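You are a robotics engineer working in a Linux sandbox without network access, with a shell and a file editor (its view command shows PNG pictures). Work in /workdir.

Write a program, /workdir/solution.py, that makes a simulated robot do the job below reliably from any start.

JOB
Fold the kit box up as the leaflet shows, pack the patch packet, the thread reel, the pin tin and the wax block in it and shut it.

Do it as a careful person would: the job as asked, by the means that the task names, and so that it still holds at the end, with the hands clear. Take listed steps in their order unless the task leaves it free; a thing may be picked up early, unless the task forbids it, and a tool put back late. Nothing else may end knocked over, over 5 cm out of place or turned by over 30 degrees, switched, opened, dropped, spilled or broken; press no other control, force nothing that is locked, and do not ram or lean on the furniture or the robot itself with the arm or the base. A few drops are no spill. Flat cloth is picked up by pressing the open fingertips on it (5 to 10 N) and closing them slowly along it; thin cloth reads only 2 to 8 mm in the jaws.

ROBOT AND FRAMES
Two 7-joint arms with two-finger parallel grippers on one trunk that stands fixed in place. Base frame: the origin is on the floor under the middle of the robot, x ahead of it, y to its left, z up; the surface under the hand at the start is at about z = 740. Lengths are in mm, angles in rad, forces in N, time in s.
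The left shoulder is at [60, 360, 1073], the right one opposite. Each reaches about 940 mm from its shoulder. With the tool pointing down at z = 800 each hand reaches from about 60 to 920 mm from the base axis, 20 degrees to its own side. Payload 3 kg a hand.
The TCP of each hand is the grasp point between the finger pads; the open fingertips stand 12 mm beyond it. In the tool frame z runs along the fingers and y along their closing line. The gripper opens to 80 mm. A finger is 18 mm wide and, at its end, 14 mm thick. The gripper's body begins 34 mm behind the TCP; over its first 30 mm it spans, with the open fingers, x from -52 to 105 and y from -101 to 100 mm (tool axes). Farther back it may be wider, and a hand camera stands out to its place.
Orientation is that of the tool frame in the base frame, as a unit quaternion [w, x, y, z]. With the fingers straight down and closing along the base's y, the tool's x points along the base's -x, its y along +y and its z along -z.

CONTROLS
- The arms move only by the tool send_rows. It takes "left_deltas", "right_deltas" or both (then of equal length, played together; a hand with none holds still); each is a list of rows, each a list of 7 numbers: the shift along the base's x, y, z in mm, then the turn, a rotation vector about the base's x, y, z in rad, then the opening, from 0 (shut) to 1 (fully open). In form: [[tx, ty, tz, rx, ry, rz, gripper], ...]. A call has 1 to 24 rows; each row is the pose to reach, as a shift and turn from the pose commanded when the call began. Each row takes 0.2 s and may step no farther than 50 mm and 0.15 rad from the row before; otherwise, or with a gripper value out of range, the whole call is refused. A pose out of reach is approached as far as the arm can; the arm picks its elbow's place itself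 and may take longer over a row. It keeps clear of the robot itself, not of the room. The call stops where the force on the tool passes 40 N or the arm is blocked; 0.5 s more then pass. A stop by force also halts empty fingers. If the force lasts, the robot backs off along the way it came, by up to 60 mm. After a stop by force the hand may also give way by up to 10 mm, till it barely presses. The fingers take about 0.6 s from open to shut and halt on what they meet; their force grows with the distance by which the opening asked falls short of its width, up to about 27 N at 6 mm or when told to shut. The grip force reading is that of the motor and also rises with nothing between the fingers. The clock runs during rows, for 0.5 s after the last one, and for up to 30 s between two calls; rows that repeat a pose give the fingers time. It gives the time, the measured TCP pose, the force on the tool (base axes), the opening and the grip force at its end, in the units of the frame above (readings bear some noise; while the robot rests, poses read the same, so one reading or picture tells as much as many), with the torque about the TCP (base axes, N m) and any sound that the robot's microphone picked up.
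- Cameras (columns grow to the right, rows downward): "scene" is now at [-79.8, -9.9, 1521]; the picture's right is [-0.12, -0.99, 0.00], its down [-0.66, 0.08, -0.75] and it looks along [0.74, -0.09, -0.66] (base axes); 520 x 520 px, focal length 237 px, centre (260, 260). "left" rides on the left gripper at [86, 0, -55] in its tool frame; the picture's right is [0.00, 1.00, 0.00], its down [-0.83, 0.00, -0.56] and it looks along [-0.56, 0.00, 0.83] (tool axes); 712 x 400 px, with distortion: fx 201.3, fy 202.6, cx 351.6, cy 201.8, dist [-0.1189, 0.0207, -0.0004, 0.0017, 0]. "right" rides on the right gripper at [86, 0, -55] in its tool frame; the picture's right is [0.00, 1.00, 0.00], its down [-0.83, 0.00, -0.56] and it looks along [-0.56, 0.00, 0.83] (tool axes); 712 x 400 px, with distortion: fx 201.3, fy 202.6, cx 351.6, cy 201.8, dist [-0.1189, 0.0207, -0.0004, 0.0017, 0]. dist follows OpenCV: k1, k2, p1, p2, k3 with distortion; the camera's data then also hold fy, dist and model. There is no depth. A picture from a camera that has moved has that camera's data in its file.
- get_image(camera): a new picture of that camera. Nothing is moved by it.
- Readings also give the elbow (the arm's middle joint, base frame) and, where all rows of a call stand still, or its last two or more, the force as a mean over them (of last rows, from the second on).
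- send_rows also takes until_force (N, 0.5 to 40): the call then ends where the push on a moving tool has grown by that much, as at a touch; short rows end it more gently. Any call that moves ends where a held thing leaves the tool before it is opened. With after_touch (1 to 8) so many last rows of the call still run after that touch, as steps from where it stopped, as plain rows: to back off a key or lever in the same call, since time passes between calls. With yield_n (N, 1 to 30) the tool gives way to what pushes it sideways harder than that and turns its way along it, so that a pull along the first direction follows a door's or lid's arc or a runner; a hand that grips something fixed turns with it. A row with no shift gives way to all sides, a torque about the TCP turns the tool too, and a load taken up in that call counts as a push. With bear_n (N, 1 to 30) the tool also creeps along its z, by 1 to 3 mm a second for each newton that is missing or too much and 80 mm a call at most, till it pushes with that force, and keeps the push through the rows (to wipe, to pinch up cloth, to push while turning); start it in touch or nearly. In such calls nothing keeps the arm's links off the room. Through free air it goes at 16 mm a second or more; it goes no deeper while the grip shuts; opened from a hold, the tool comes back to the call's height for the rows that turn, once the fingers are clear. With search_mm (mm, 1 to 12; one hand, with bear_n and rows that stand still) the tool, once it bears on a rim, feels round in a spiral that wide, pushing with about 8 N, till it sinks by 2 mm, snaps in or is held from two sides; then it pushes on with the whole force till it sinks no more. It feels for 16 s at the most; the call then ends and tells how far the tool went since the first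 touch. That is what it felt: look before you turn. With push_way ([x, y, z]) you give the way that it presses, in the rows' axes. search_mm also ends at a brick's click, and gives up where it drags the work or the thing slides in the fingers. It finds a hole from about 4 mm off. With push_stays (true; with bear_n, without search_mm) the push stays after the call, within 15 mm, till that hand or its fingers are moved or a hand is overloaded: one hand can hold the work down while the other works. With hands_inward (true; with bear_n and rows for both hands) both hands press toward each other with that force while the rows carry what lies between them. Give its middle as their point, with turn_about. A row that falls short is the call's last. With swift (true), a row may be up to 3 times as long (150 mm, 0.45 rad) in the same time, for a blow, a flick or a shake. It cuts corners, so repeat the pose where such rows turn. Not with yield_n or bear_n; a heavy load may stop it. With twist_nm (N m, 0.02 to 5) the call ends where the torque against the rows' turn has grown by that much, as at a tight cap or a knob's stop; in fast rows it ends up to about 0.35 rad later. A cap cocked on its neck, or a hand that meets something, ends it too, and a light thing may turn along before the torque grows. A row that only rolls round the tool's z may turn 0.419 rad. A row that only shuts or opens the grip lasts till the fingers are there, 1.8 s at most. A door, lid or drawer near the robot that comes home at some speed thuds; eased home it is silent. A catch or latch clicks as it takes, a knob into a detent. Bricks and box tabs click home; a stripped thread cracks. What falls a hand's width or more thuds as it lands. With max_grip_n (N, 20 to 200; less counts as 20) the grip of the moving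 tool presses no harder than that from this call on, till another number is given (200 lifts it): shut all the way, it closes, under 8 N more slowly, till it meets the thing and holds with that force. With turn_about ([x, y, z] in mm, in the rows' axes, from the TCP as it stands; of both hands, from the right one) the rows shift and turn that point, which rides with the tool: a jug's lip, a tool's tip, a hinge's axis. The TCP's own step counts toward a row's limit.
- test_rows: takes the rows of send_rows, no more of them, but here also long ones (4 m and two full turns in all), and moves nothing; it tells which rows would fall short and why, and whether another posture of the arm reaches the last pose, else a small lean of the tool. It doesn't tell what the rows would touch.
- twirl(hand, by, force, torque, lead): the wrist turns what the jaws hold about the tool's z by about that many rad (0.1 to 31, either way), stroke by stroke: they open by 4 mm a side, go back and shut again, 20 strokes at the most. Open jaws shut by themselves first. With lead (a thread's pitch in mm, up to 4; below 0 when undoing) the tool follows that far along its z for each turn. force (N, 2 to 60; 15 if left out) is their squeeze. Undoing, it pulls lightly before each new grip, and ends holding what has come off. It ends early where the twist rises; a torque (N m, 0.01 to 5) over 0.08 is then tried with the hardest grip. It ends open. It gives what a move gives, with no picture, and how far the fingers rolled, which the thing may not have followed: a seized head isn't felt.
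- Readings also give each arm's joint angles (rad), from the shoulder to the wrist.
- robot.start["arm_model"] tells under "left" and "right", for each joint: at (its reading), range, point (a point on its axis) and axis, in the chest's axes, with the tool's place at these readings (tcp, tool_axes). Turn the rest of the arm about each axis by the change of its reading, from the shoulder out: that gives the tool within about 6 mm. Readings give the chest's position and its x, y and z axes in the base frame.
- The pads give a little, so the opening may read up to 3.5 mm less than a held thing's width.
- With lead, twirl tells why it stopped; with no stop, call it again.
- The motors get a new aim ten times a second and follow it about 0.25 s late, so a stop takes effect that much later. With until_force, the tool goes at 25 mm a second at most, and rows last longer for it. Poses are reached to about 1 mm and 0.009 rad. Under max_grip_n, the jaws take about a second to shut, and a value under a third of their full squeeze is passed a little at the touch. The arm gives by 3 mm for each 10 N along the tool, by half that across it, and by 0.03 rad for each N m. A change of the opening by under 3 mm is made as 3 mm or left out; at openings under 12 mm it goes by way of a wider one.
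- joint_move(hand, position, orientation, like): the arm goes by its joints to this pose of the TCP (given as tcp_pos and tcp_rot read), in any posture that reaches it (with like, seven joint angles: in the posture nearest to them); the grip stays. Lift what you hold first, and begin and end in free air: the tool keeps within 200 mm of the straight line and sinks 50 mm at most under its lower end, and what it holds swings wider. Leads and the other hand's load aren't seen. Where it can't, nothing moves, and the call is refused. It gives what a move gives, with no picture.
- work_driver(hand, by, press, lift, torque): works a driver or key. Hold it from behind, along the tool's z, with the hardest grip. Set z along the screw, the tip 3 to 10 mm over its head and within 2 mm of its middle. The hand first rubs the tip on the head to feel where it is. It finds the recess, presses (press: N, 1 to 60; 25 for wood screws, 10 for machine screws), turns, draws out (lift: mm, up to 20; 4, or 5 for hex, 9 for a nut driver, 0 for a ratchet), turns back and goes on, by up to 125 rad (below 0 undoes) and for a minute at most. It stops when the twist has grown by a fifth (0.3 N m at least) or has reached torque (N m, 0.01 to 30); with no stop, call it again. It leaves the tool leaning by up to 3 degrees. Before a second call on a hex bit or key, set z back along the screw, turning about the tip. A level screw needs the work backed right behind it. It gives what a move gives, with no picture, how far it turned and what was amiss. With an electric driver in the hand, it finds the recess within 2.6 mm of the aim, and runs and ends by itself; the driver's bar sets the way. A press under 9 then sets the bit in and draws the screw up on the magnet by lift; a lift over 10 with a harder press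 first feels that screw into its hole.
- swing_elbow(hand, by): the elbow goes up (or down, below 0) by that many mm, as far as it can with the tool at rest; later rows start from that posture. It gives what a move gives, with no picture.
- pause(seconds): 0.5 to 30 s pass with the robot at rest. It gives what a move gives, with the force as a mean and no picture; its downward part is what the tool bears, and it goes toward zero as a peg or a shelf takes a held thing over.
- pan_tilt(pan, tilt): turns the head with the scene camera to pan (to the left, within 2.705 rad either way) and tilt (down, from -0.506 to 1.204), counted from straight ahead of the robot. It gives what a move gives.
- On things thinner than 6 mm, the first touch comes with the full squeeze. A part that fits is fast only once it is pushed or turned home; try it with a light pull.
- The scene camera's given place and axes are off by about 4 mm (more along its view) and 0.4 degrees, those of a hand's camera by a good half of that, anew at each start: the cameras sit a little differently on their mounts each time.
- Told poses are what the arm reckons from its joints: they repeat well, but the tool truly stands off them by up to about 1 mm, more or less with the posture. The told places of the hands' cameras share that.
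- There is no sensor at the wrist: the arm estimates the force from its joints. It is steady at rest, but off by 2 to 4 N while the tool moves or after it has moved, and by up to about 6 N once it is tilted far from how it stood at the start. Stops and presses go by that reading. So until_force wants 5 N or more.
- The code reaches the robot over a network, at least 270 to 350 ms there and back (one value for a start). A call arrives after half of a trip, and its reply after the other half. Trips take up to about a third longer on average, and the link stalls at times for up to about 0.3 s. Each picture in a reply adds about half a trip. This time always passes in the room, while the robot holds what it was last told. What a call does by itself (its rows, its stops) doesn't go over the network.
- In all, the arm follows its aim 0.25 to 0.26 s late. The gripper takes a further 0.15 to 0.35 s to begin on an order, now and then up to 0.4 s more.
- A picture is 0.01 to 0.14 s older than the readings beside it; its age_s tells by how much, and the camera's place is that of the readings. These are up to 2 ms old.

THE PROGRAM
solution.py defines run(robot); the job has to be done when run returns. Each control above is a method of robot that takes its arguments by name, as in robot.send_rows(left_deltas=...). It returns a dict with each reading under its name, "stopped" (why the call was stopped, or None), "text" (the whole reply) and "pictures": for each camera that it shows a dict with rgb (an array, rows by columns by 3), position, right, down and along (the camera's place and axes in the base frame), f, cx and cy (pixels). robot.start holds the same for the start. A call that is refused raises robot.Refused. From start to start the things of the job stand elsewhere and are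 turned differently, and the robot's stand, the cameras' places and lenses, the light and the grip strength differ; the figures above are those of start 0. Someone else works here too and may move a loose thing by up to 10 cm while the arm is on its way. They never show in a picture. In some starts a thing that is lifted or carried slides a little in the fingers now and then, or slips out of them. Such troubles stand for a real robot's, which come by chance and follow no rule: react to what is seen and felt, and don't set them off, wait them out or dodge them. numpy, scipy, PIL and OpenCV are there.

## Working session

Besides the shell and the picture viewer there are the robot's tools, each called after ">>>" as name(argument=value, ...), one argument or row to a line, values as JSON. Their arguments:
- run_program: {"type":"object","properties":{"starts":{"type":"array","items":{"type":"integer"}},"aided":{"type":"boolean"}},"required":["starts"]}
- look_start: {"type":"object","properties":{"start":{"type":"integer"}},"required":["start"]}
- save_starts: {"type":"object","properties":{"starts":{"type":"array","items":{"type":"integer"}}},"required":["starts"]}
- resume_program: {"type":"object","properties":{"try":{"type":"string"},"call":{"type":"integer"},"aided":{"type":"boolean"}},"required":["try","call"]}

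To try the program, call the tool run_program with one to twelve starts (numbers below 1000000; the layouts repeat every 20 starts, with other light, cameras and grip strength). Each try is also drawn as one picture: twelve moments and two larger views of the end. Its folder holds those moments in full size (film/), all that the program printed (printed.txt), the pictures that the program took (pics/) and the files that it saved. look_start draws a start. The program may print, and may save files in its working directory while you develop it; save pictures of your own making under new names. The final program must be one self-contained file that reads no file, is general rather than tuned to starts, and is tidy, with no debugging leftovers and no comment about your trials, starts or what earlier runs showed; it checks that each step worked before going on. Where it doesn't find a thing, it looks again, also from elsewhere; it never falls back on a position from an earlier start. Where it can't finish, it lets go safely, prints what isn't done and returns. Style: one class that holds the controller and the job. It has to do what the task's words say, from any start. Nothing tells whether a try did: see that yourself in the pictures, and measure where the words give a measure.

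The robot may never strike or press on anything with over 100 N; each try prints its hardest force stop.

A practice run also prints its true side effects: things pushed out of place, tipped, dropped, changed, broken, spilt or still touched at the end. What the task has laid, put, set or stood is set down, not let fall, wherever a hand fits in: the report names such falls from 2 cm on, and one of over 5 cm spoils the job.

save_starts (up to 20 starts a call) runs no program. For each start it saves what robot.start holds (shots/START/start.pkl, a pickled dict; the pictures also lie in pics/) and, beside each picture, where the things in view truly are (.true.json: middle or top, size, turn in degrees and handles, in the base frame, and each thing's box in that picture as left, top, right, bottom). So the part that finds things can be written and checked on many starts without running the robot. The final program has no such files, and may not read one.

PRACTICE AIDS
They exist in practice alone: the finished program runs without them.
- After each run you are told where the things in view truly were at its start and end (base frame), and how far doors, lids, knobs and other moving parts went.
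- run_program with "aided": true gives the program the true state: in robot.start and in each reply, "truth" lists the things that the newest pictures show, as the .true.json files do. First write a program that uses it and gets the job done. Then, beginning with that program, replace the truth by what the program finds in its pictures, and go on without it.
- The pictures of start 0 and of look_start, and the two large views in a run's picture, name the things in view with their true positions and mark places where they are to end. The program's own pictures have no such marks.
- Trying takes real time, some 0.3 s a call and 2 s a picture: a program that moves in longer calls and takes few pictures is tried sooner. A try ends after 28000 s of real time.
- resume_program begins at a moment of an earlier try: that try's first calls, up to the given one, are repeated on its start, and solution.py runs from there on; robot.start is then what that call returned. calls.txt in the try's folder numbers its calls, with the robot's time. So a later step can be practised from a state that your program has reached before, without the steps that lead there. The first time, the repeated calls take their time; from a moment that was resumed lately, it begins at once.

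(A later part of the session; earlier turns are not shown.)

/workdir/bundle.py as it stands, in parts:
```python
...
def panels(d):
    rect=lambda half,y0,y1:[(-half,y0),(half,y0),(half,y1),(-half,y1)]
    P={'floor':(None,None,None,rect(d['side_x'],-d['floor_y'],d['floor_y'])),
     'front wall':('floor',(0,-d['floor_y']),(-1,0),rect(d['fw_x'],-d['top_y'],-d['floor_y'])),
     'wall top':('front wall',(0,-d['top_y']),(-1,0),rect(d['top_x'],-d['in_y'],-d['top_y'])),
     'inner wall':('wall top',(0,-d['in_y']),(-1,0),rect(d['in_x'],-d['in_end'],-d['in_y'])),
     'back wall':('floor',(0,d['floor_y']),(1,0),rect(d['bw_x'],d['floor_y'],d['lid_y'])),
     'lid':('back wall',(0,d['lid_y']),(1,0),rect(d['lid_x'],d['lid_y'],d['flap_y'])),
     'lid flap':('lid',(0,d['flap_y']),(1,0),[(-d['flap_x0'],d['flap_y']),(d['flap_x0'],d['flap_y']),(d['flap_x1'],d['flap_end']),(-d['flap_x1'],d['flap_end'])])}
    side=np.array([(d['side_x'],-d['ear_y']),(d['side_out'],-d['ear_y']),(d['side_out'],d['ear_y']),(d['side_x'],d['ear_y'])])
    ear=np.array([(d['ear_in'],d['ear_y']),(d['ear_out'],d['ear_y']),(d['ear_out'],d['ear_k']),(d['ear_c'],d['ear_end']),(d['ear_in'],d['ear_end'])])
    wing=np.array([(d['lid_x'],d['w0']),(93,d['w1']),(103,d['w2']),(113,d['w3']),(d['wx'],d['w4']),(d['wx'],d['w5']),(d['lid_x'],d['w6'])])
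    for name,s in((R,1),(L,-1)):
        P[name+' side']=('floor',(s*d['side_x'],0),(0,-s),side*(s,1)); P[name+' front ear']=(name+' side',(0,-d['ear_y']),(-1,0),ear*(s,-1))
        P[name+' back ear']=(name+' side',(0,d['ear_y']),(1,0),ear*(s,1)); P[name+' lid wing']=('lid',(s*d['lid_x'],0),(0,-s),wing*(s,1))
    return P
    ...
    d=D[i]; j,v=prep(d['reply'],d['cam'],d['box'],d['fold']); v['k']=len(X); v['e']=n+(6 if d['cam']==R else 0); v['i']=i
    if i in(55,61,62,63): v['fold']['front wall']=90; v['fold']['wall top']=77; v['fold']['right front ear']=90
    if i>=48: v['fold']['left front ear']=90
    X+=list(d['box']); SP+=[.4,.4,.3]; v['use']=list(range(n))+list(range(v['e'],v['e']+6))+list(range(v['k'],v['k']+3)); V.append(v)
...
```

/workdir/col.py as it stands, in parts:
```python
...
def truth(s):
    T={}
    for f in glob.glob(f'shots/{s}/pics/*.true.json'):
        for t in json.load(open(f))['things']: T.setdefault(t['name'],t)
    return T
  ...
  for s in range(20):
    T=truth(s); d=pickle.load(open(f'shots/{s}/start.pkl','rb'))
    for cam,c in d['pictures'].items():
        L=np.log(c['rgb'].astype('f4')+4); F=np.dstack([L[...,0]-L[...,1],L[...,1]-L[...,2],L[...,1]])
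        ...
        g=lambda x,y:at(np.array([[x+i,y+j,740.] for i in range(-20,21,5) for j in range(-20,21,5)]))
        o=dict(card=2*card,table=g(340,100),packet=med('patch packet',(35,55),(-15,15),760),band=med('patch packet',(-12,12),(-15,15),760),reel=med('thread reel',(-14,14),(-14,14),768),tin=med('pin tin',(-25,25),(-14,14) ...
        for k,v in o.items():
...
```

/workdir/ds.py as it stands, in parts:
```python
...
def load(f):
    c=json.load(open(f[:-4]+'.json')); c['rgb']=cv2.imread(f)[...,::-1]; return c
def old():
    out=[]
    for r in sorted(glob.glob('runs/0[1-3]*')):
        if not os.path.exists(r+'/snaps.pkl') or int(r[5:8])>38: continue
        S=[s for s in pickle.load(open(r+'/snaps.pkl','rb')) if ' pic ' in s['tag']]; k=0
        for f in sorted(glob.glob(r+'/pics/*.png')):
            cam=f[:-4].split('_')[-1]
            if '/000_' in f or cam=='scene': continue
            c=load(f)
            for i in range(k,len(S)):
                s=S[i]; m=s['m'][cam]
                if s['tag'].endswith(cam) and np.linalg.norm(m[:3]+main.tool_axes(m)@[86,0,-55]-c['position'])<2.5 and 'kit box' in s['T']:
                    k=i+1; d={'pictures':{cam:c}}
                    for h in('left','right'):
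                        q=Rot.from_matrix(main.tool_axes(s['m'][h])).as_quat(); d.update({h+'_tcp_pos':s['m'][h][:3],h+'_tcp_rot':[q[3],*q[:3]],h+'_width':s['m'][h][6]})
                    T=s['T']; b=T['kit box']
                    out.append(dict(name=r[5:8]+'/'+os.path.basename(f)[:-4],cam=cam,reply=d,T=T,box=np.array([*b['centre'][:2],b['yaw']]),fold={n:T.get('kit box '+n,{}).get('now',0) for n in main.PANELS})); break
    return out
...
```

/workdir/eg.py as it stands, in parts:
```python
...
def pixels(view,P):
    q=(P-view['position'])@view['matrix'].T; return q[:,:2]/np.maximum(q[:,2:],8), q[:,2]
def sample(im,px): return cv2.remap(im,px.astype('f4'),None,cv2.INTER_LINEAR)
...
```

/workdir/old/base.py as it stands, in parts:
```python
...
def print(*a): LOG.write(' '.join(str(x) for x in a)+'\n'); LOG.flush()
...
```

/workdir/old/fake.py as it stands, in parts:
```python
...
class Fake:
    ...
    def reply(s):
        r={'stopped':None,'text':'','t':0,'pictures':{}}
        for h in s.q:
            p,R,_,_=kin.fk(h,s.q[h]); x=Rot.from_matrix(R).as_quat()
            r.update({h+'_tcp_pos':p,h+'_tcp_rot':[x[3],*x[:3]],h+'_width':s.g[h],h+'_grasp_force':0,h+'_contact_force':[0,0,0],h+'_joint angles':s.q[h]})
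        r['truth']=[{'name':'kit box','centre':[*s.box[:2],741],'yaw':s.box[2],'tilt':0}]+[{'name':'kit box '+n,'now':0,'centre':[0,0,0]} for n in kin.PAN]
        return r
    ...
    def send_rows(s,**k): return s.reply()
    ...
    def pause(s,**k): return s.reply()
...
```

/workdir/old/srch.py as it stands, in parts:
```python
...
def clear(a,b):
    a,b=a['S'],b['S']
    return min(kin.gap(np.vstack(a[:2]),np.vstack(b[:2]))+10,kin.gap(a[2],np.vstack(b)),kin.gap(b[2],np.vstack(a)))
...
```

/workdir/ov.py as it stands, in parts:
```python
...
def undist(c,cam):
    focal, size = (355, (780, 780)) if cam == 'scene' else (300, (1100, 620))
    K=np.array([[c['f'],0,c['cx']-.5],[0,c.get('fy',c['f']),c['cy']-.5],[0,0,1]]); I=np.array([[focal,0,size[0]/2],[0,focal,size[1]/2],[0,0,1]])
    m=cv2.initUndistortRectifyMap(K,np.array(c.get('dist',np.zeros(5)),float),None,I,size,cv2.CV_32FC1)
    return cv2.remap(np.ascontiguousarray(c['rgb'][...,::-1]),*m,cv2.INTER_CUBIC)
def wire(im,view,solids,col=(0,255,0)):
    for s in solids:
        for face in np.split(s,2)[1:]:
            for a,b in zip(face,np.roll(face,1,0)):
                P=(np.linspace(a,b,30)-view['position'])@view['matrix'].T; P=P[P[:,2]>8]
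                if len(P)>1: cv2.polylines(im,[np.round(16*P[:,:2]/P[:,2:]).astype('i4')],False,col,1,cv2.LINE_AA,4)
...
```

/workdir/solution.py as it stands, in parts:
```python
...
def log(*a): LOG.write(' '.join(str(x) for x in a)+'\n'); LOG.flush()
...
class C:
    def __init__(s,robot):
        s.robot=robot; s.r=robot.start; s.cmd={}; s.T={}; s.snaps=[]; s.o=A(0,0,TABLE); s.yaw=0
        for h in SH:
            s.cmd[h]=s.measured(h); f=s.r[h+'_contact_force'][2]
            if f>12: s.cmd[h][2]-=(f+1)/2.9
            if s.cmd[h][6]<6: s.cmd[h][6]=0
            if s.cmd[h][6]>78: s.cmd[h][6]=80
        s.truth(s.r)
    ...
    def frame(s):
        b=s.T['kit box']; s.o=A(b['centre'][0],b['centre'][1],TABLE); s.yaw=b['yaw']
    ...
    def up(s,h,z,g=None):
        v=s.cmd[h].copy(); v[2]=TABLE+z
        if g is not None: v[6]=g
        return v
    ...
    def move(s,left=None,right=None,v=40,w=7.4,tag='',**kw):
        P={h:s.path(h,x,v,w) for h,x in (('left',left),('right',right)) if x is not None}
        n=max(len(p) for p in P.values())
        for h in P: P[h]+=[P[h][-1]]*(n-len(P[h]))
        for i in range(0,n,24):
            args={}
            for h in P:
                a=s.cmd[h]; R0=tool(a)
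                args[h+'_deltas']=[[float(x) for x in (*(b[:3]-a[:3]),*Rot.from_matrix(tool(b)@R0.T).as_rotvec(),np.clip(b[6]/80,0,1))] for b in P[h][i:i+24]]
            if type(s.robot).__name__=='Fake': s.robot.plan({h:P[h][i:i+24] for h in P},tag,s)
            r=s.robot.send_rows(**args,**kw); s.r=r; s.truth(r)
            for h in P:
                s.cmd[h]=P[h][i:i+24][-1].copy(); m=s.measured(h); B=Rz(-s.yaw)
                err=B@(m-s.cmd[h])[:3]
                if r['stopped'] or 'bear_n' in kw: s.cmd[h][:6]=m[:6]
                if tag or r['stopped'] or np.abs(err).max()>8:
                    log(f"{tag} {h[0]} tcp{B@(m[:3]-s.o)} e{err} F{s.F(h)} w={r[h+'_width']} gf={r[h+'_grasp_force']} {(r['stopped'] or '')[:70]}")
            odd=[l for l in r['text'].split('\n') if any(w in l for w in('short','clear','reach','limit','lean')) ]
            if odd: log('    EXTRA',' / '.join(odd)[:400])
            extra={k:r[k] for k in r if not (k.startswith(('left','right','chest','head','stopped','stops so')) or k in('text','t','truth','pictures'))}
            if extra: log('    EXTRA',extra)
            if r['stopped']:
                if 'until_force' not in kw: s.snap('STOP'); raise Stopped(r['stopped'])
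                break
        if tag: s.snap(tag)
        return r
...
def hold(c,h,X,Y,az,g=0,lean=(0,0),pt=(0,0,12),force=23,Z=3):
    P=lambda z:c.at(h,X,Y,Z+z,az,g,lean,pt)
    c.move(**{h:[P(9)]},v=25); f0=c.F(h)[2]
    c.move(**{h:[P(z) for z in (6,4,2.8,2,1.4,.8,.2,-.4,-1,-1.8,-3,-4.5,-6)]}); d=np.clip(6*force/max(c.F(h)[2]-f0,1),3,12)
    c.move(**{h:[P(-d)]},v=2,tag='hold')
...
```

View /workdir/v/a.png

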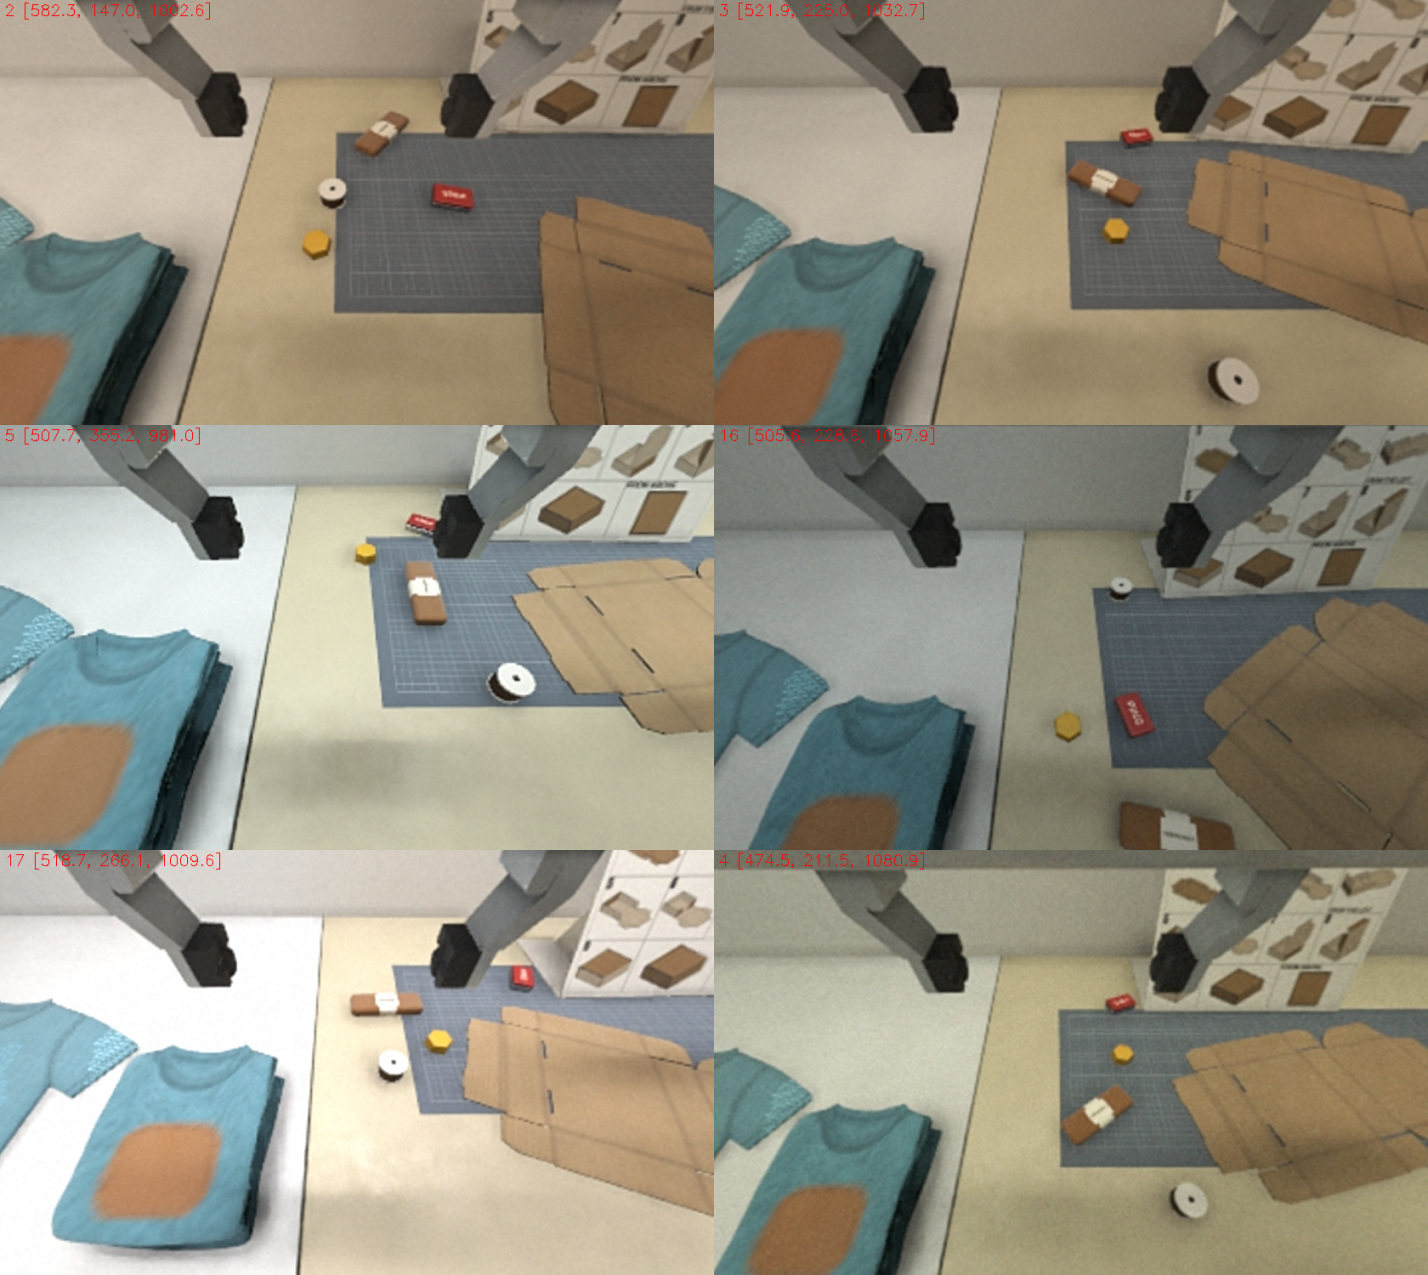

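```bash
cd /workdir && cp main.py old/main_v0.py && cat > main.py <<'E'
"""Fold the kit box, pack the four things in it and shut it.

Box frame: X to the box's right, Y towards its lid, Z up from the table; mm and degrees.
A place is (x, y, yaw) on the table. A hand pose is (x, y, z, azimuth of the hand's camera,
lean towards x, lean towards y, opening); with no lean the fingers point straight down.
"""
import cv2
import numpy as np
from scipy.spatial.transform import Rotation

L, R = 'left', 'right'
OTHER = {L: R, R: L}
SIGN = {L: -1, R: 1}                # side of the box
TABLE = 740.0
SHOULDER = {L: (60, 360, 1073), R: (60, -360, 1073)}
WRIST_MIDDLE = {L: -45, R: 45}      # camera azimuth at mid wrist travel, from the way to the shoulder
WRIST_LENGTH, WRIST_REACH, WRIST_TURN = 330, 770, 150
TIP, TIP_CORNER, PAD = (0, 0, 12), (-9, 0, 12), (0, 0, 6)
FINGER = 14                         # from the shut pads to a finger's back
HOVER = 105                         # fingertip height that clears the walls
PAD_HEIGHT = 12.5                   # of the pads over a held thing's underside

FRONT_STATION = (490, -135, 180)    # both arms reach the sides and the front wall here
BACK_STATION = (480, 45, 180)       # and the lid here
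BENCH = (280, 1000, -480, 560)      # x and y range in which things are looked for

MID = 1.5                           # creases lie in the middle of the card
WALL, SIDE_X, EAR_Y, FLOOR_Y, LID_X, LID_Y, FLAP_Y = 51, 86.5, 78.3, 81.6, 82, 132.6, 286


def cos(degrees):
    return np.cos(np.radians(degrees))


def sin(degrees):
    return np.sin(np.radians(degrees))


def wrap(degrees):
    return (degrees + 180) % 360 - 180


def way(degrees):
    return np.array([cos(degrees), sin(degrees)])


def turn(vector):
    """Rotation matrix of a rotation vector in degrees."""
    return cv2.Rodrigues(np.radians(np.array(vector, float)))[0]


def tool_axes(pose):
    return turn([-pose[5], pose[4], 0]) @ turn([0, 0, pose[3]]) @ np.diag([1.0, -1, -1])


def placed(points, place, height=0):
    """Points of a thing's own frame, in the base frame."""
    return np.asarray(points, float) @ turn([0, 0, place[2]]).T + (place[0], place[1], TABLE + height)


def local(points, place):
    """Points of the base frame, in a thing's own frame."""
    return (np.asarray(points, float) - (place[0], place[1], TABLE)) @ turn([0, 0, place[2]])


def between(a, b, share):
    """The place that lies so far along from place a to place b."""
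    return np.array(a) + share * np.array([b[0] - a[0], b[1] - a[1], wrap(b[2] - a[2])])


def prism(outline, low, high):
    return np.array([(x, y, z) for z in (low, high) for x, y in outline], float)


def cuboid(x0, x1, y0, y1, z0, z1):
    return prism([(x0, y0), (x1, y0), (x1, y1), (x0, y1)], z0, z1)


def ring(radius, corners):
    return [radius * way(90 + 360 * k / corners) for k in range(corners)]


def edge_points(solid, spacing=5):
    """Points along the edges of a prism's two faces."""
    return np.vstack([np.linspace(a, b, int(np.linalg.norm(b - a) / spacing) + 2)
                      for face in np.split(solid, 2) for a, b in zip(face, np.roll(face, 1, axis=0))])


def sample(image, pixels):
    return cv2.remap(image, pixels.astype(np.float32), None, cv2.INTER_LINEAR)


def hand_solids(opening):
    """The gripper as boxes in the tool frame: body, back block, camera, wrist and fingers."""
    solids = [cuboid(-32, 32, -100, 100, -125, -34), cuboid(-52, 0, -16, 16, -100, -45),
              cuboid(0, 105, -22, 22, -100, -49), cuboid(-60, 60, -70, 70, -300, -125)]
    for s in (1, -1):
        pad = opening / 2
        solids += [cuboid(-9, 9, s * pad, s * (pad + 14), -6, 12),
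                   cuboid(-9, 9, s * (pad + 2), s * (pad + 20), -20, -6),
                   cuboid(-9, 9, s * (pad + 6), s * (pad + 26), -34, -20)]
    return solids


def box_panels():
    """Panel name: (parent, point on its crease, crease axis, outline as it lies flat)."""
    def rect(half, y0, y1):
        return [(-half, y0), (half, y0), (half, y1), (-half, y1)]

    panels = {
        'floor': (None, None, None, rect(SIDE_X, -FLOOR_Y, FLOOR_Y)),
        'front wall': ('floor', (0, -FLOOR_Y), (-1, 0), rect(87.5, -LID_Y - 1, -FLOOR_Y)),
        'wall top': ('front wall', (0, -LID_Y), (-1, 0), rect(83, -140.3, -LID_Y)),
        'inner wall': ('wall top', (0, -139.3), (-1, 0), rect(82.5, -188.5, -139.3)),
        'back wall': ('floor', (0, FLOOR_Y), (1, 0), rect(86, FLOOR_Y, LID_Y)),
        'lid': ('back wall', (0, LID_Y), (1, 0), rect(LID_X, LID_Y, FLAP_Y)),
        'lid flap': ('lid', (0, FLAP_Y), (1, 0), [(-77, FLAP_Y), (77, FLAP_Y), (65, 328), (-65, 328)]),
    }
    side = np.array([(SIDE_X, -EAR_Y), (137.5, -EAR_Y), (137.5, EAR_Y), (SIDE_X, EAR_Y)])
    ear = np.array([(89.3, EAR_Y), (135.7, EAR_Y), (135.7, 118), (125.8, 138), (89.3, 138)])
    wing = np.array([(LID_X, 139), (93, 142), (103, 150), (113, 163), (125, 186), (125, 262.5), (LID_X, 279)])
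    for name, s in SIGN.items():
        panels[name + ' side'] = ('floor', (s * SIDE_X, 0), (0, -s), side * (s, 1))
        panels[name + ' front ear'] = (name + ' side', (0, -EAR_Y), (-1, 0), ear * (s, -1))
        panels[name + ' back ear'] = (name + ' side', (0, EAR_Y), (1, 0), ear * (s, 1))
        panels[name + ' lid wing'] = ('lid', (s * LID_X, 0), (0, -s), wing * (s, 1))
    return panels


PANELS = box_panels()

# Panels that are raised by their cut edge: outward way, distance of the crease, length.
EDGES = {'right side': (way(0), SIDE_X, 51.3), 'left side': (way(180), SIDE_X, 51.3),
         'right lid wing': (way(0), LID_X, 43), 'left lid wing': (way(180), LID_X, 43),
         'inner wall': (way(270), LID_Y, 54.9), 'lid flap': (way(90), FLAP_Y, 42)}

# looks: convex parts by colour; grips: (hand azimuth, width) in the thing's frame;
# slot: X and Y where it is lowered into the box, and the Y to which it is then slid.
THINGS = {
    'patch packet': dict(
        solid=cuboid(-62.5, 62.5, -23, 23, 0, 20), symmetry=180, slot=(-32, 2, 6),
        looks={'pale': [cuboid(-18, 18, -22, 22, 4, 20)],
               'brown': [cuboid(-61.5, -19, -22, 22, 4, 18), cuboid(19, 61.5, -22, 22, 4, 18)]},
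        grips=[(0, 46), (180, 46)]),
    'thread reel': dict(
        solid=prism(ring(20, 18), 0, 28), symmetry=20, slot=(33, 35, 53),
        looks={'pale': [prism(ring(20, 18), 26.5, 28)]},
        grips=[(a, 40) for a in range(0, 360, 20)]),
    'pin tin': dict(
        solid=cuboid(-29, 29, -18, 18, 0, 19), symmetry=180, slot=(33, -18, 2.5),
        looks={'red': [cuboid(-28.5, 28.5, -17.5, 17.5, 15, 19)]},
        grips=[(0, 36), (180, 36), (90, 58), (270, 58)]),
    'wax block': dict(
        solid=prism(ring(20.8, 6), 0, 18), symmetry=60, slot=(33, -50, -48),
        looks={'yellow': [prism(ring(20.8, 6), 0, 18)]},
        grips=[(a, 36) for a in range(0, 360, 60)]),
}


class KitBoxJob:
    """Drives both arms and does the job. A step that goes wrong raises RuntimeError."""

    def __init__(self, robot):
        self.robot = robot
        self.reply = robot.start
        self.aim = {}                               # commanded pose of each hand
        for hand in (L, R):
            self.aim[hand] = self.measured(hand)
        self.pins = {L: None, R: None}              # how and where a hand pins the box
        self.gripped = {L: None, R: None}           # what a hand has in its jaws
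        self.mount = {camera: np.zeros(6) for camera in (L, R, 'scene')}
        self.card_colour = {}                       # the card's colour in each camera
        self.box = None                             # place of the box
        self.fold = dict.fromkeys(PANELS, 0.0)      # angle of each crease
        self.things = {}                            # place of each thing
        self.leaflet = None                         # place of the middle of its foot
        self.bare = None                            # map of the room on the table, in mm
        self.clutter = np.zeros((0, 3))             # points on other things

    # ---- Moving ----

    def wrist_middle(self, hand, position):
        """The azimuth at which the wrist is in the middle of its travel."""
        x, y = np.subtract(SHOULDER[hand][:2], position[:2])
        return np.degrees(np.arctan2(y, x)) % 360 + WRIST_MIDDLE[hand]

    def reaches(self, hand, pose):
        wrist = pose[:3] - WRIST_LENGTH * tool_axes(pose)[:, 2]
        return (np.linalg.norm(wrist - SHOULDER[hand]) < WRIST_REACH
                and abs(pose[3] - self.wrist_middle(hand, pose)) < WRIST_TURN)

    def measured(self, hand):
        w, x, y, z = self.reply[hand + '_tcp_rot']
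        axes = Rotation.from_quat([x, y, z, w]).as_matrix()
        position = np.array(self.reply[hand + '_tcp_pos'], float)
        back = -axes[:, 2]
        lean = back[:2] / max(np.hypot(*back[:2]), 1e-9) * np.degrees(np.arccos(np.clip(back[2], -1, 1)))
        camera = turn([lean[1], -lean[0], 0]) @ axes[:, 0]
        near = self.aim[hand][3] if hand in self.aim else self.wrist_middle(hand, position)
        azimuth = near + wrap(np.degrees(np.arctan2(camera[1], camera[0])) - near)
        return np.array([*position, azimuth, *lean, self.reply[hand + '_width']])

    def force(self, hand):
        return np.array(self.reply[hand + '_contact_force'], float)

    def at(self, hand, x, y, z, azimuth, opening=0, lean=(0, 0), point=TIP, place=None):
        """The pose that puts a point of the tool at x, y, z of a place's frame (by default the box's)."""
        place = self.box if place is None else place
        position = placed((x, y, z), place)
        middle = self.wrist_middle(hand, position)
        pose = np.array([*position, middle + wrap(azimuth + place[2] - middle),
                         *(turn([0, 0, place[2]])[:2, :2] @ lean), opening])
        pose[:3] -= tool_axes(pose) @ point
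        return pose

    def changed(self, pose, height=None, rise=0, opening=None):
        pose = pose.copy()
        pose[2] = (pose[2] if height is None else TABLE + TIP[2] + height) + rise
        pose[6] = pose[6] if opening is None else opening
        return pose

    def move(self, ways, step=40, turn_step=7.4, **options):
        """Take the hands through their lists of poses together; returns what was heard on the way."""
        rows = {}
        for hand, poses in ways.items():
            rows[hand], a = [], self.aim[hand]
            for b in poses:
                d = b - a
                size = max(np.linalg.norm(d[:3]) / step, (abs(d[3]) + np.hypot(d[4], d[5])) / turn_step)
                rows[hand] += list(np.linspace(a, b, max(1, int(np.ceil(size - 1e-6))) + 1)[1:])
                a = b
        count = max(map(len, rows.values()))
        heard = ''
        for first in range(0, count, 24):
            part = {hand: (poses + [poses[-1]] * count)[first:min(first + 24, count)]
                    for hand, poses in rows.items()}
            self.send(part, options)
            heard += self.reply.get('heard') or ''
            if self.reply['stopped']:
                for hand in rows:
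                    self.aim[hand][:6] = self.measured(hand)[:6]
                if 'until_force' in options:
                    break
                raise RuntimeError(self.reply['stopped'])
        return heard

    def send(self, rows, options):
        call = {}
        for hand, poses in rows.items():
            a = self.aim[hand]
            call[hand + '_deltas'] = [
                [*map(float, b[:3] - a[:3]),
                 *map(float, Rotation.from_matrix(tool_axes(b) @ tool_axes(a).T).as_rotvec()),
                 float(np.clip(b[6] / 80, 0, 1))] for b in poses]
        self.reply = self.robot.send_rows(**call, **options)
        self.aim.update({hand: poses[-1].copy() for hand, poses in rows.items()})

    def fly(self, hand, poses, step=40):
        """Move through free air, and make up for it if the arm ends off its aim."""
        self.move({hand: poses}, step)
        for _ in range(2):
            now = self.measured(hand)
            if np.abs(now - poses[-1])[:6].max() < 1.6:
                return
            self.aim[hand][:6] = now[:6]
            self.move({hand: poses[-1:]}, 20)
        if np.abs(self.measured(hand) - poses[-1])[:6].max() > 6:
            self.aim[hand][:6] = self.measured(hand)[:6]
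            raise RuntimeError(f'the {hand} hand falls short of its aim')

    def rise(self, hand, height=HOVER):
        if self.pins[hand]:
            self.pins[hand] = None
            self.move({hand: [self.changed(self.aim[hand], rise=14)]}, 4)
        if self.aim[hand][2] < TABLE + height:
            self.move({hand: [self.changed(self.aim[hand], height)]})

    def travel(self, hand, *poses):
        """Leave the work upwards and go through these poses."""
        self.rise(hand)
        self.fly(hand, list(poses))

    def aside(self, hand, pose):
        """The pose, shifted to the hand's own side."""
        pose = self.changed(pose, 150)
        pose[1] = np.clip(pose[1] + np.sign(SHOULDER[hand][1]) * 180, -470, 470)
        pose[0] = min(pose[0], 520)
        return pose

    def rest(self, hand):
        """Put a hand at its own side, out of the other's way and the head camera's view."""
        pose = self.at(hand, 0, 0, 240, 0, 80, place=(420, np.sign(SHOULDER[hand][1]) * 420, 180))
        if np.abs(pose - self.aim[hand]).max() > 1:
            self.travel(hand, *([self.aside(hand, self.aim[hand])] if self.aim[hand][2] < pose[2] - 50 else []), pose)

    def set_jaws(self, hand, opening, **options):
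        self.move({hand: [self.changed(self.aim[hand], opening=opening)] * 3}, **options)
        return self.reply[hand + '_width']

    def pin(self, hand, x, y, azimuth, opening=0, lean=(0, 0), z=3, force=23):
        """Pin the box to the table with the fingertips."""
        def over(height):
            return self.at(hand, x, y, z + height, azimuth, opening, lean)

        self.travel(hand, self.aside(hand, over(0)), over(max(55, HOVER - z)))
        self.move({hand: [over(9)]}, 25)
        idle = self.force(hand)[2]
        self.pins[hand] = ((x, y, azimuth, opening, lean), placed((x, y, 0), self.box))
        trial = force / 4
        self.move({hand: [over(height) for height in (6, 4, 2.8, 2, 1.4, 0.8, 0.2, -0.4, -1)]
                   + [over(-trial * share) for share in (0.33, 0.5, 0.75, 1)]})
        depth = np.clip(trial * force / max(self.force(hand)[2] - idle, 1), 3, 12)
        self.move({hand: [over(-depth)]}, 2)
        if self.force(hand)[2] - idle < force / 3:
            raise RuntimeError(f'the {hand} hand does not bear on the box')

    def set_up(self, hand, spot, *pin, height=130):
        """Bring a hand over its spot (x, y, azimuth), pin the box with the other and look at it."""
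        other = OTHER[hand]

        def pinned():
            return (self.pins[other] and self.pins[other][0] == (*pin, 0, (0, 0))[:5]
                    and np.linalg.norm(self.pins[other][1] - placed((*pin[:2], 0), self.box)) < 9)

        for _ in range(3):
            if not pinned():
                self.rise(hand)
                self.travel(other, self.aside(other, self.aim[other]))
            self.travel(hand, self.at(hand, *spot[:2], height, spot[2]))
            view = self.look(hand)
            if np.linalg.norm(self.aim[hand][:2] - placed((*spot[:2], 0), self.box)[:2]) > 20:
                continue
            if not pinned():
                self.pin(other, *pin)
                view = self.look(hand)
            if pinned():
                return view
        raise RuntimeError('the box does not lie still')

    # ---- Seeing ----

    def picture(self, camera):
        self.reply = self.robot.get_image(camera=camera)
        return self.reply['pictures'][camera]

    def view(self, camera):
        """A new picture, undistorted, as maps of how well each pixel fits each colour (1 at best)."""
        picture = self.picture(camera)
        focal, size = (355, (780, 780)) if camera == 'scene' else (300, (1100, 620))
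        given = np.array([[picture['f'], 0, picture['cx'] - 0.5],
                          [0, picture.get('fy', picture['f']), picture['cy'] - 0.5], [0, 0, 1]])
        lens = np.array([[focal, 0, size[0] / 2], [0, focal, size[1] / 2], [0, 0, 1]])
        maps = cv2.initUndistortRectifyMap(given, np.array(picture.get('dist', np.zeros(5)), float), None,
                                           lens, size, cv2.CV_32FC1)
        rgb = cv2.GaussianBlur(np.asarray(picture['rgb'], np.float32), (0, 0), 0.6)
        rgb = cv2.remap(rgb, *maps, cv2.INTER_LINEAR, borderValue=(-1e6,) * 3)
        view = self.mounted(dict(lens=lens, seen=(rgb[..., 0] >= 0).astype(np.uint8), told=(
            np.array(picture['position']), np.array([picture['right'], picture['down'], picture['along']]))),
            self.mount[camera])
        view['seen'] &= 1 - self.outline(view, self.hands_in_view(camera), grow=4)
        r, g, b = np.log(np.maximum(rgb, 0) + 4).transpose(2, 0, 1)
        colour = np.dstack([r - g, g - b, g])
        if camera not in self.card_colour:
            self.card_colour[camera] = self.card_sample(view, colour)
        red, yellow, light = (colour - self.card_colour[camera].astype(np.float32)).transpose(2, 0, 1)
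        table = np.minimum(1.7 - np.hypot(red + 0.12, yellow + 0.125) / 0.035, (light + 0.4) / 0.2)
        mat = np.minimum(1.7 - np.hypot(red + 0.235, yellow + 0.335) / 0.05, (0.2 - light) / 0.1)
        fits = {'card': (red + yellow + 0.12) / 0.1,
                'brown': np.minimum((red + 0.01) / 0.08, (0.25 - np.abs(yellow - red + 0.1)) / 0.08),
                'red': np.minimum((red - yellow - 0.35) / 0.25, (red - 0.1) / 0.1),
                'yellow': np.minimum((yellow - 0.27) / 0.2, (yellow - red - 0.15) / 0.15),
                'pale': (light - yellow - 0.42) / 0.22,
                'cloth': (-0.42 - red) / 0.1,
                'bare': np.maximum(table, mat)}
        view.update({name: np.clip(fit, -4, 1) * view['seen'] for name, fit in fits.items()}, light=light)
        return view

    def mounted(self, view, error):
        """The view from a camera that sits off its told place by this shift and turn."""
        position, axes = view['told']
        return {**view, 'position': position + error[:3] @ axes, 'matrix': view['lens'] @ turn(error[3:]) @ axes}

    def hands_in_view(self, camera):
        solids = []
        for hand in (L, R):
            pose = self.measured(hand)
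            parts = hand_solids(pose[6])
            if hand == camera:
                parts = [cuboid(-22, 22, -98, 98, -60, -34)] + parts[4:]
            solids += [edge_points(part, 12) @ tool_axes(pose).T + pose[:3] for part in parts]
        return solids

    def card_sample(self, view, colour):
        """The card's colour: read off the box, or before that is found, judged from the table's."""
        if self.box is None:
            table = self.outline(view, [placed(cuboid(350, 900, -400, 300, 0, 0), (0, 0, 0))])
            samples = colour[table & view['seen'] > 0]
            warmth = samples[:, 0] + samples[:, 1]
            low, high = np.percentile(warmth, (5, 95))
            return np.median(samples[np.abs(warmth - 0.58 * high - 0.42 * low) < 0.08], axis=0) + (0.12, 0.125, -0.22)
        card = self.outline(view, self.box_solids()) & view['seen'] > 0
        if card.sum() < 500:
            raise RuntimeError('the box is not in view')
        return np.median(colour[card], axis=0)

    def project(self, view, points):
        """Pixels of base frame points, and whether they lie in front of the camera."""
        points = (points - view['position']) @ view['matrix'].T
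        return points[..., :2] / np.maximum(points[..., 2:], 8), points[..., 2] > 8

    def outline(self, view, solids, grow=0):
        """Mask of the pixels that these convex solids cover."""
        mask = np.zeros(view['seen'].shape, np.uint8)
        for solid in solids:
            pixels, ahead = self.project(view, solid)
            if ahead.sum() > 2:
                cv2.fillConvexPoly(mask, cv2.convexHull(np.round(16 * pixels[ahead]).astype(np.int32)), 1, shift=4)
        return cv2.dilate(mask, np.ones((2 * grow + 1,) * 2, np.uint8)) if grow else mask

    def rim(self, view, solids, outer=True):
        """Points on the rims of convex solids, as blends of their corners, with normals in the picture."""
        corners = np.vstack(solids)
        pixels, ahead = self.project(view, corners)
        blends, normals, first = [np.zeros((0, len(corners)))], [np.zeros((0, 2))], 0
        for solid in solids:
            own = np.arange(first, first + len(solid))
            first += len(solid)
            if not ahead[own].all():
                continue
            hull = own[cv2.convexHull(pixels[own].astype(np.float32), returnPoints=False)[:, 0]]
            for a, b in zip(hull, np.roll(hull, -1)):
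                count, (du, dv) = int(np.linalg.norm(corners[a] - corners[b]) / 3.4), pixels[b] - pixels[a]
                if count and np.hypot(du, dv) > 2:
                    blend = np.zeros((count, len(corners)))
                    blend[:, a] = (np.arange(count) + 0.5) / count
                    blend[:, b] = 1 - blend[:, a]
                    blends.append(blend)
                    normals.append(np.tile(np.array([dv, -du]) / np.hypot(du, dv), (count, 1)))
        blends, normals = np.vstack(blends), np.vstack(normals)
        if not len(blends):
            return blends, normals
        across = self.project(view, blends @ corners)[0][:, None] + normals[:, None] * [[-5], [0], [2.5], [5]]
        keep = sample(view['seen'], across).min(axis=1) > 0
        if outer:
            keep &= sample(self.outline(view, solids), across[:, 2:]).max(axis=1) == 0
        return blends[keep], normals[keep]

    def edges(self, image, pixels, normals, reach):
        """For each pixel, how far along its normal the image drops most, and by how much."""
        offsets = np.arange(-reach - 2, reach + 2.1, 0.5)
        lines = pixels[:, None] + normals[:, None] * offsets[:, None]
        profile = sum(sample(image, lines + k * normals[:, None, ::-1] * (1, -1)) for k in (-1.5, 0, 1.5)) / 3
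        drop, offsets = profile[:, :-6] - profile[:, 6:], offsets[3:-3]
        best = np.clip((np.minimum(drop, 2 + drop / 10) * (1 - 0.4 * (offsets / reach) ** 2)).argmax(axis=1),
                       1, len(offsets) - 2)
        a, b, c = (drop[np.arange(len(best)), best + k] for k in (-1, 0, 1))
        return offsets[best] + np.clip((a - c) / np.minimum(a - 2 * b + c, -1e-6), -2, 2) / 4, b

    def fit(self, model, values, spread, reach=14):
        """Adjust values till the model's rims lie on edges. The model gives (view, colour, solids) triples.

        Returns the values and the share of the rims that has an edge under it.
        """
        first = np.array(values, float)
        values, share = first.copy(), 0.0
        for reach in np.geomspace(reach, 3, 7):
            rows, misses, hits = [np.diag(1 / np.array(spread, float))], [(first - values) / spread], []
            nudged = [model(values + step) for step in 0.05 * np.eye(len(values))]
            for k, (view, colour, solids) in enumerate(model(values)):
                blends, normals = self.rim(view, solids)
                if not len(blends):
                    continue
                pixels = self.project(view, blends @ np.vstack(solids))[0]
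                offsets, drops = self.edges(view[colour], pixels, normals, reach)
                slopes = [((self.project(parts[k][0], blends @ np.vstack(parts[k][2]))[0] - pixels) * normals).sum(1)
                          for parts in nudged]
                weights = 0.5 * np.clip(drops, 0, 1) / np.sqrt(1 + (3 * offsets / reach) ** 2)
                rows.append(np.array(slopes).T / 0.05 * weights[:, None])
                misses.append(offsets * weights)
                hits += list((np.abs(offsets) < 2) & (drops > 0.5))
            values += np.linalg.lstsq(np.vstack(rows), np.concatenate(misses), rcond=None)[0]
            share = np.sum(hits) / max(len(hits), 16)
        return values, share

    def top_view(self, view, colour, area, height, cell):
        """A colour's map over the area (x0, x1, y0, y1) at this height; rows go along y."""
        x, y = np.meshgrid(np.arange(*area[:2], cell), np.arange(*area[2:], cell))
        pixels, ahead = self.project(view, np.dstack([x, y, np.full(x.shape, TABLE + height)]))
        return np.maximum(sample(view[colour], pixels), -1) * ahead

    def search(self, view, looks, area, yaws, cell, rim=10):
        """The place in the area where a thing's top matches best, and how well (1 at best)."""
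        corners = np.vstack(sum(looks.values(), []))
        maps = {colour: self.top_view(view, colour, area, corners[:, 2].max(), cell) for colour in looks}
        rim = round(rim / cell)
        half = int(np.hypot(corners[:, 0], corners[:, 1]).max() / cell) + rim + 1
        best = (None, -9)
        for yaw in yaws:
            matches = []
            for colour, solids in looks.items():
                inner = np.zeros((2 * half + 1,) * 2, np.uint8)
                for solid in solids:
                    pixels = np.round(placed(solid, (0, 0, yaw))[:, :2] / cell + half).astype(np.int32)
                    cv2.fillConvexPoly(inner, cv2.convexHull(pixels), 1)
                outer = cv2.dilate(inner, np.ones((2 * rim + 1,) * 2, np.uint8)) - inner
                matches.append(cv2.filter2D(maps[colour], -1, (inner / inner.sum() - outer / outer.sum()) / 2,
                                            borderType=cv2.BORDER_CONSTANT))
            match = (np.min(matches, axis=0) + np.mean(matches, axis=0)) / 2
            row, column = np.unravel_index(match.argmax(), match.shape)
            if match.max() > best[1]:
                best = (np.array([area[0] + column * cell, area[2] + row * cell, yaw], float), match.max())
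        return best

    # ---- Seeing the box ----

    def panels(self, **angles):
        """The panels in the box frame, folded as far as is known."""
        fold = {**self.fold, **angles}
        frames, solids = {}, []
        for name, (parent, point, axis, outline) in PANELS.items():
            rotation, shift = frames.get(parent, (np.eye(3), np.array([0, 0, MID])))
            if parent:
                bend, point = turn(np.array([*axis, 0]) * fold[name]), np.array([*point, 0])
                rotation, shift = rotation @ bend, shift + rotation @ (point - bend @ point)
            frames[name] = rotation, shift
            solids.append(prism(outline, -1.2, 1.2) @ rotation.T + shift)
        return solids

    def box_solids(self, place=None, **angles):
        return [placed(panel, self.box if place is None else place) for panel in self.panels(**angles)]

    def fit_box(self, view, place, reach=20):
        """Fit the box's place to the picture; tells whether it fits well."""
        panels = self.panels()
        place, share = self.fit(lambda place: [(view, 'card', [placed(panel, place) for panel in panels])],
                                place, (10, 10, 4), reach)
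        if share > 0.55:
            self.box = place
        return share > 0.55

    def look(self, camera):
        """Find the box anew; if it is not where it was, search round about."""
        view = self.view(camera)
        if not self.fit_box(view, self.box):
            card, panels = np.maximum(view['card'], -1), self.panels()

            def cover(place):
                mask = self.outline(view, [placed(panel, place) for panel in panels])
                return cv2.mean(card, mask)[0] * cv2.countNonZero(mask)

            place = self.box
            for step, count in ((30, 4), (10, 2)):
                shifts = step * np.arange(-count, count + 1)
                place = max((place + (x, y, yaw) for x in shifts for y in shifts for yaw in 0.3 * shifts), key=cover)
            if not self.fit_box(view, place):
                raise RuntimeError('the box is not seen clearly')
        return view

    def angle(self, view, panel, low, high):
        """The angle within these bounds at which the panel's edges show best."""
        still = self.box_solids(**{panel: low - 1})

        def showing(angle):
            total = 0.0
            for solid, before in zip(self.box_solids(**{panel: angle}), still):
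                blends, normals = self.rim(view, [solid], outer=False) if np.any(solid != before) else ([], [])
                if len(blends):
                    across = self.project(view, blends @ solid)[0][:, None] + normals[:, None] * [[-1.5], [1.5]]
                    card = np.clip(-np.diff(sample(view['card'], across))[:, 0], 0, 1)
                    light = np.clip(np.diff(sample(view['light'], across))[:, 0] / 0.2, -1, 1)
                    edge = np.unique(normals, axis=0, return_inverse=True)[1].ravel()
                    total += card.sum() + np.abs(np.bincount(edge, light)).sum()
            return total

        best = max(np.arange(low, high + 1, 2.0), key=showing)
        self.fold[panel] = max(best + np.arange(-1.5, 2, 0.5), key=showing)
        return self.fold[panel]

    def check(self, camera, panel, expected, scan, good):
        """Look whether a panel has come to stand at a good angle."""
        self.fold[panel] = expected
        view = self.view(camera)
        self.fit_box(view, self.box)
        angle = self.angle(view, panel, *scan)
        if not good[0] <= angle <= good[1]:
            raise RuntimeError(f'the {panel} stands at {angle:.0f} degrees')

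    def find_box(self):
        """Find the flat box with the head's camera."""
        for hand in (L, R):
            self.rest(hand)
        self.box = None
        self.card_colour.clear()
        view = self.view('scene')
        place, _ = self.search(view, {'card': self.panels()}, (200, 1000, -640, 400), range(0, 360, 4), 6)
        if not self.fit_box(view, place, 8):
            self.robot.pan_tilt(pan=float(np.arctan2(place[1], place[0])), tilt=0.9)
            raise RuntimeError('the box is not seen')

    def calibrate(self, hand):
        """Find how a hand's camera sits on its mount, from views of the box from three sides."""
        self.rest(OTHER[hand])
        shoulder = np.array(SHOULDER[hand][:2])
        reach = self.box[:2] - shoulder
        spot = shoulder + reach * min(1, 660 / np.linalg.norm(reach))
        views = []
        for azimuth in self.wrist_middle(hand, spot) + np.sign(WRIST_MIDDLE[hand]) * np.array([-90, 0, 90]):
            self.travel(hand, self.at(hand, 0, 0, 150, azimuth, place=(*spot, 0)))
            views.append(self.look(hand))
        panels = self.panels()

        def model(values):
            solids = [placed(panel, values[6:]) for panel in panels]
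            return [(self.mounted(view, values[:6]), 'card', solids) for view in views]

        values, share = self.fit(model, [*self.mount[hand], *self.box], (4, 4, 4, 0.4, 0.4, 0.4, 20, 20, 5), 24)
        if share < 0.75:
            raise RuntimeError('the views of the box do not agree')
        self.mount[hand], self.box = values[:6], values[6:]

    # ---- Seeing the things ----

    def without(self, view, solids, colours, value=-1):
        """The view with these solids painted over in the colours' maps."""
        hidden = self.outline(view, solids, grow=2) > 0
        return {**view, **{colour: np.where(hidden, np.float32(value), view[colour]) for colour in colours}}

    def leaflet_solids(self):
        wedge = [(x, y, z) for y in (-210, 210) for x, z in ((0, 0), (193, 0), (193, 265), (150, 265))]
        return [] if self.leaflet is None else [placed(wedge, self.leaflet)]

    def fit_thing(self, view, name, place, height=0):
        looks = THINGS[name]['looks']
        return self.fit(lambda place: [(view, colour, [placed(solid, place, height) for solid in solids])
                                       for colour, solids in looks.items()], place, (8, 8, 15), 9)

    def find_thing(self, views, name, area):
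        """Look for a thing within the area; notes its place and tells whether it was seen."""
        thing = THINGS[name]
        others = [placed(THINGS[other]['solid'], place) for other, place in self.things.items()
                  if other != name and THINGS[other]['looks'].keys() > thing['looks'].keys()]
        found = []
        for view in views:
            view = self.without(view, others + self.leaflet_solids(), thing['looks'])
            found.append((*self.search(view, thing['looks'], area, range(0, thing['symmetry'], 12), 3), view))
        place, match, view = max(found, key=lambda result: result[1])
        height = 2 * MID if self.in_box(place) else 0
        place, share = self.fit_thing(view, name, place, height)
        seen = match > 0.3 and share > 0.4
        if seen:
            self.things[name] = place
        return seen

    def in_box(self, place):
        return bool(np.all(np.abs(local((*place[:2], 0), self.box)[:2]) < (73, 64)))

    def survey(self, names):
        """Find the leaflet, the room on the table and these things with the left hand's camera."""
        self.rest(R)
        views, missing = [], list(names)
        for name in names:
            self.things.pop(name, None)
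        for place in ((470, 170, 180), (640, 170, 180), (560, -20, 160), (560, 330, 200), (560, 120, 90)):
            self.rise(L, 160)
            self.fly(L, [self.at(L, 0, 0, 290, 0, place=place)])
            views.append(self.view(L))
            if len(views) == 2:
                self.map_table(views)
            if len(views) >= 2:
                missing = [name for name in missing if not self.find_thing(views, name, BENCH)]
                if not missing:
                    return
        raise RuntimeError(f'the {missing[0]} is not seen')

    def map_table(self, views):
        """Note the leaflet, where the table is bare and where cloth lies on it."""
        views = [self.without(view, self.box_solids(), ['bare'], 1) for view in views]
        if self.leaflet is None:
            view = {**views[-1], 'paper': -np.maximum(cv2.medianBlur(views[-1]['bare'], 5), -1)}
            place, match = self.search(view, {'paper': [cuboid(0, 40, -210, 210, 0, 0)]},
                                       (680, 960, -700, 400), (-4, -2, 0, 2, 4), 4, rim=20)
            self.leaflet = place if match > 0.25 else None
        bare, cloth = (np.max([cv2.medianBlur(self.top_view(view, colour, BENCH, height, 5), 5) for view in views], 0)
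                       for colour, height in (('bare', 0), ('cloth', 30)))
        bare = cv2.morphologyEx((bare > 0).astype(np.uint8), cv2.MORPH_CLOSE, np.ones((15, 15), np.uint8))
        self.bare = 5 * cv2.distanceTransform(np.pad(bare[1:-1, 1:-1], 1), cv2.DIST_L2, 3)
        rows, columns = np.nonzero(cv2.morphologyEx((cloth > 0).astype(np.uint8), cv2.MORPH_OPEN,
                                                    np.ones((8, 8), np.uint8))[::2, ::2])
        self.clutter = np.array([(BENCH[0] + 10 * x, BENCH[2] + 10 * y, TABLE + z)
                                 for y, x in zip(rows, columns) for z in (20, 60)]).reshape(-1, 3)

    # ---- Handling the things ----

    def obstacles(self, name):
        """Points on all that the hand must keep off when it handles this thing."""
        solids = self.box_solids() + [placed(THINGS[other]['solid'], place)
                                      for other, place in self.things.items() if other != name]
        points = [edge_points(solid) for solid in solids] + [self.clutter]
        for wedge in self.leaflet_solids():
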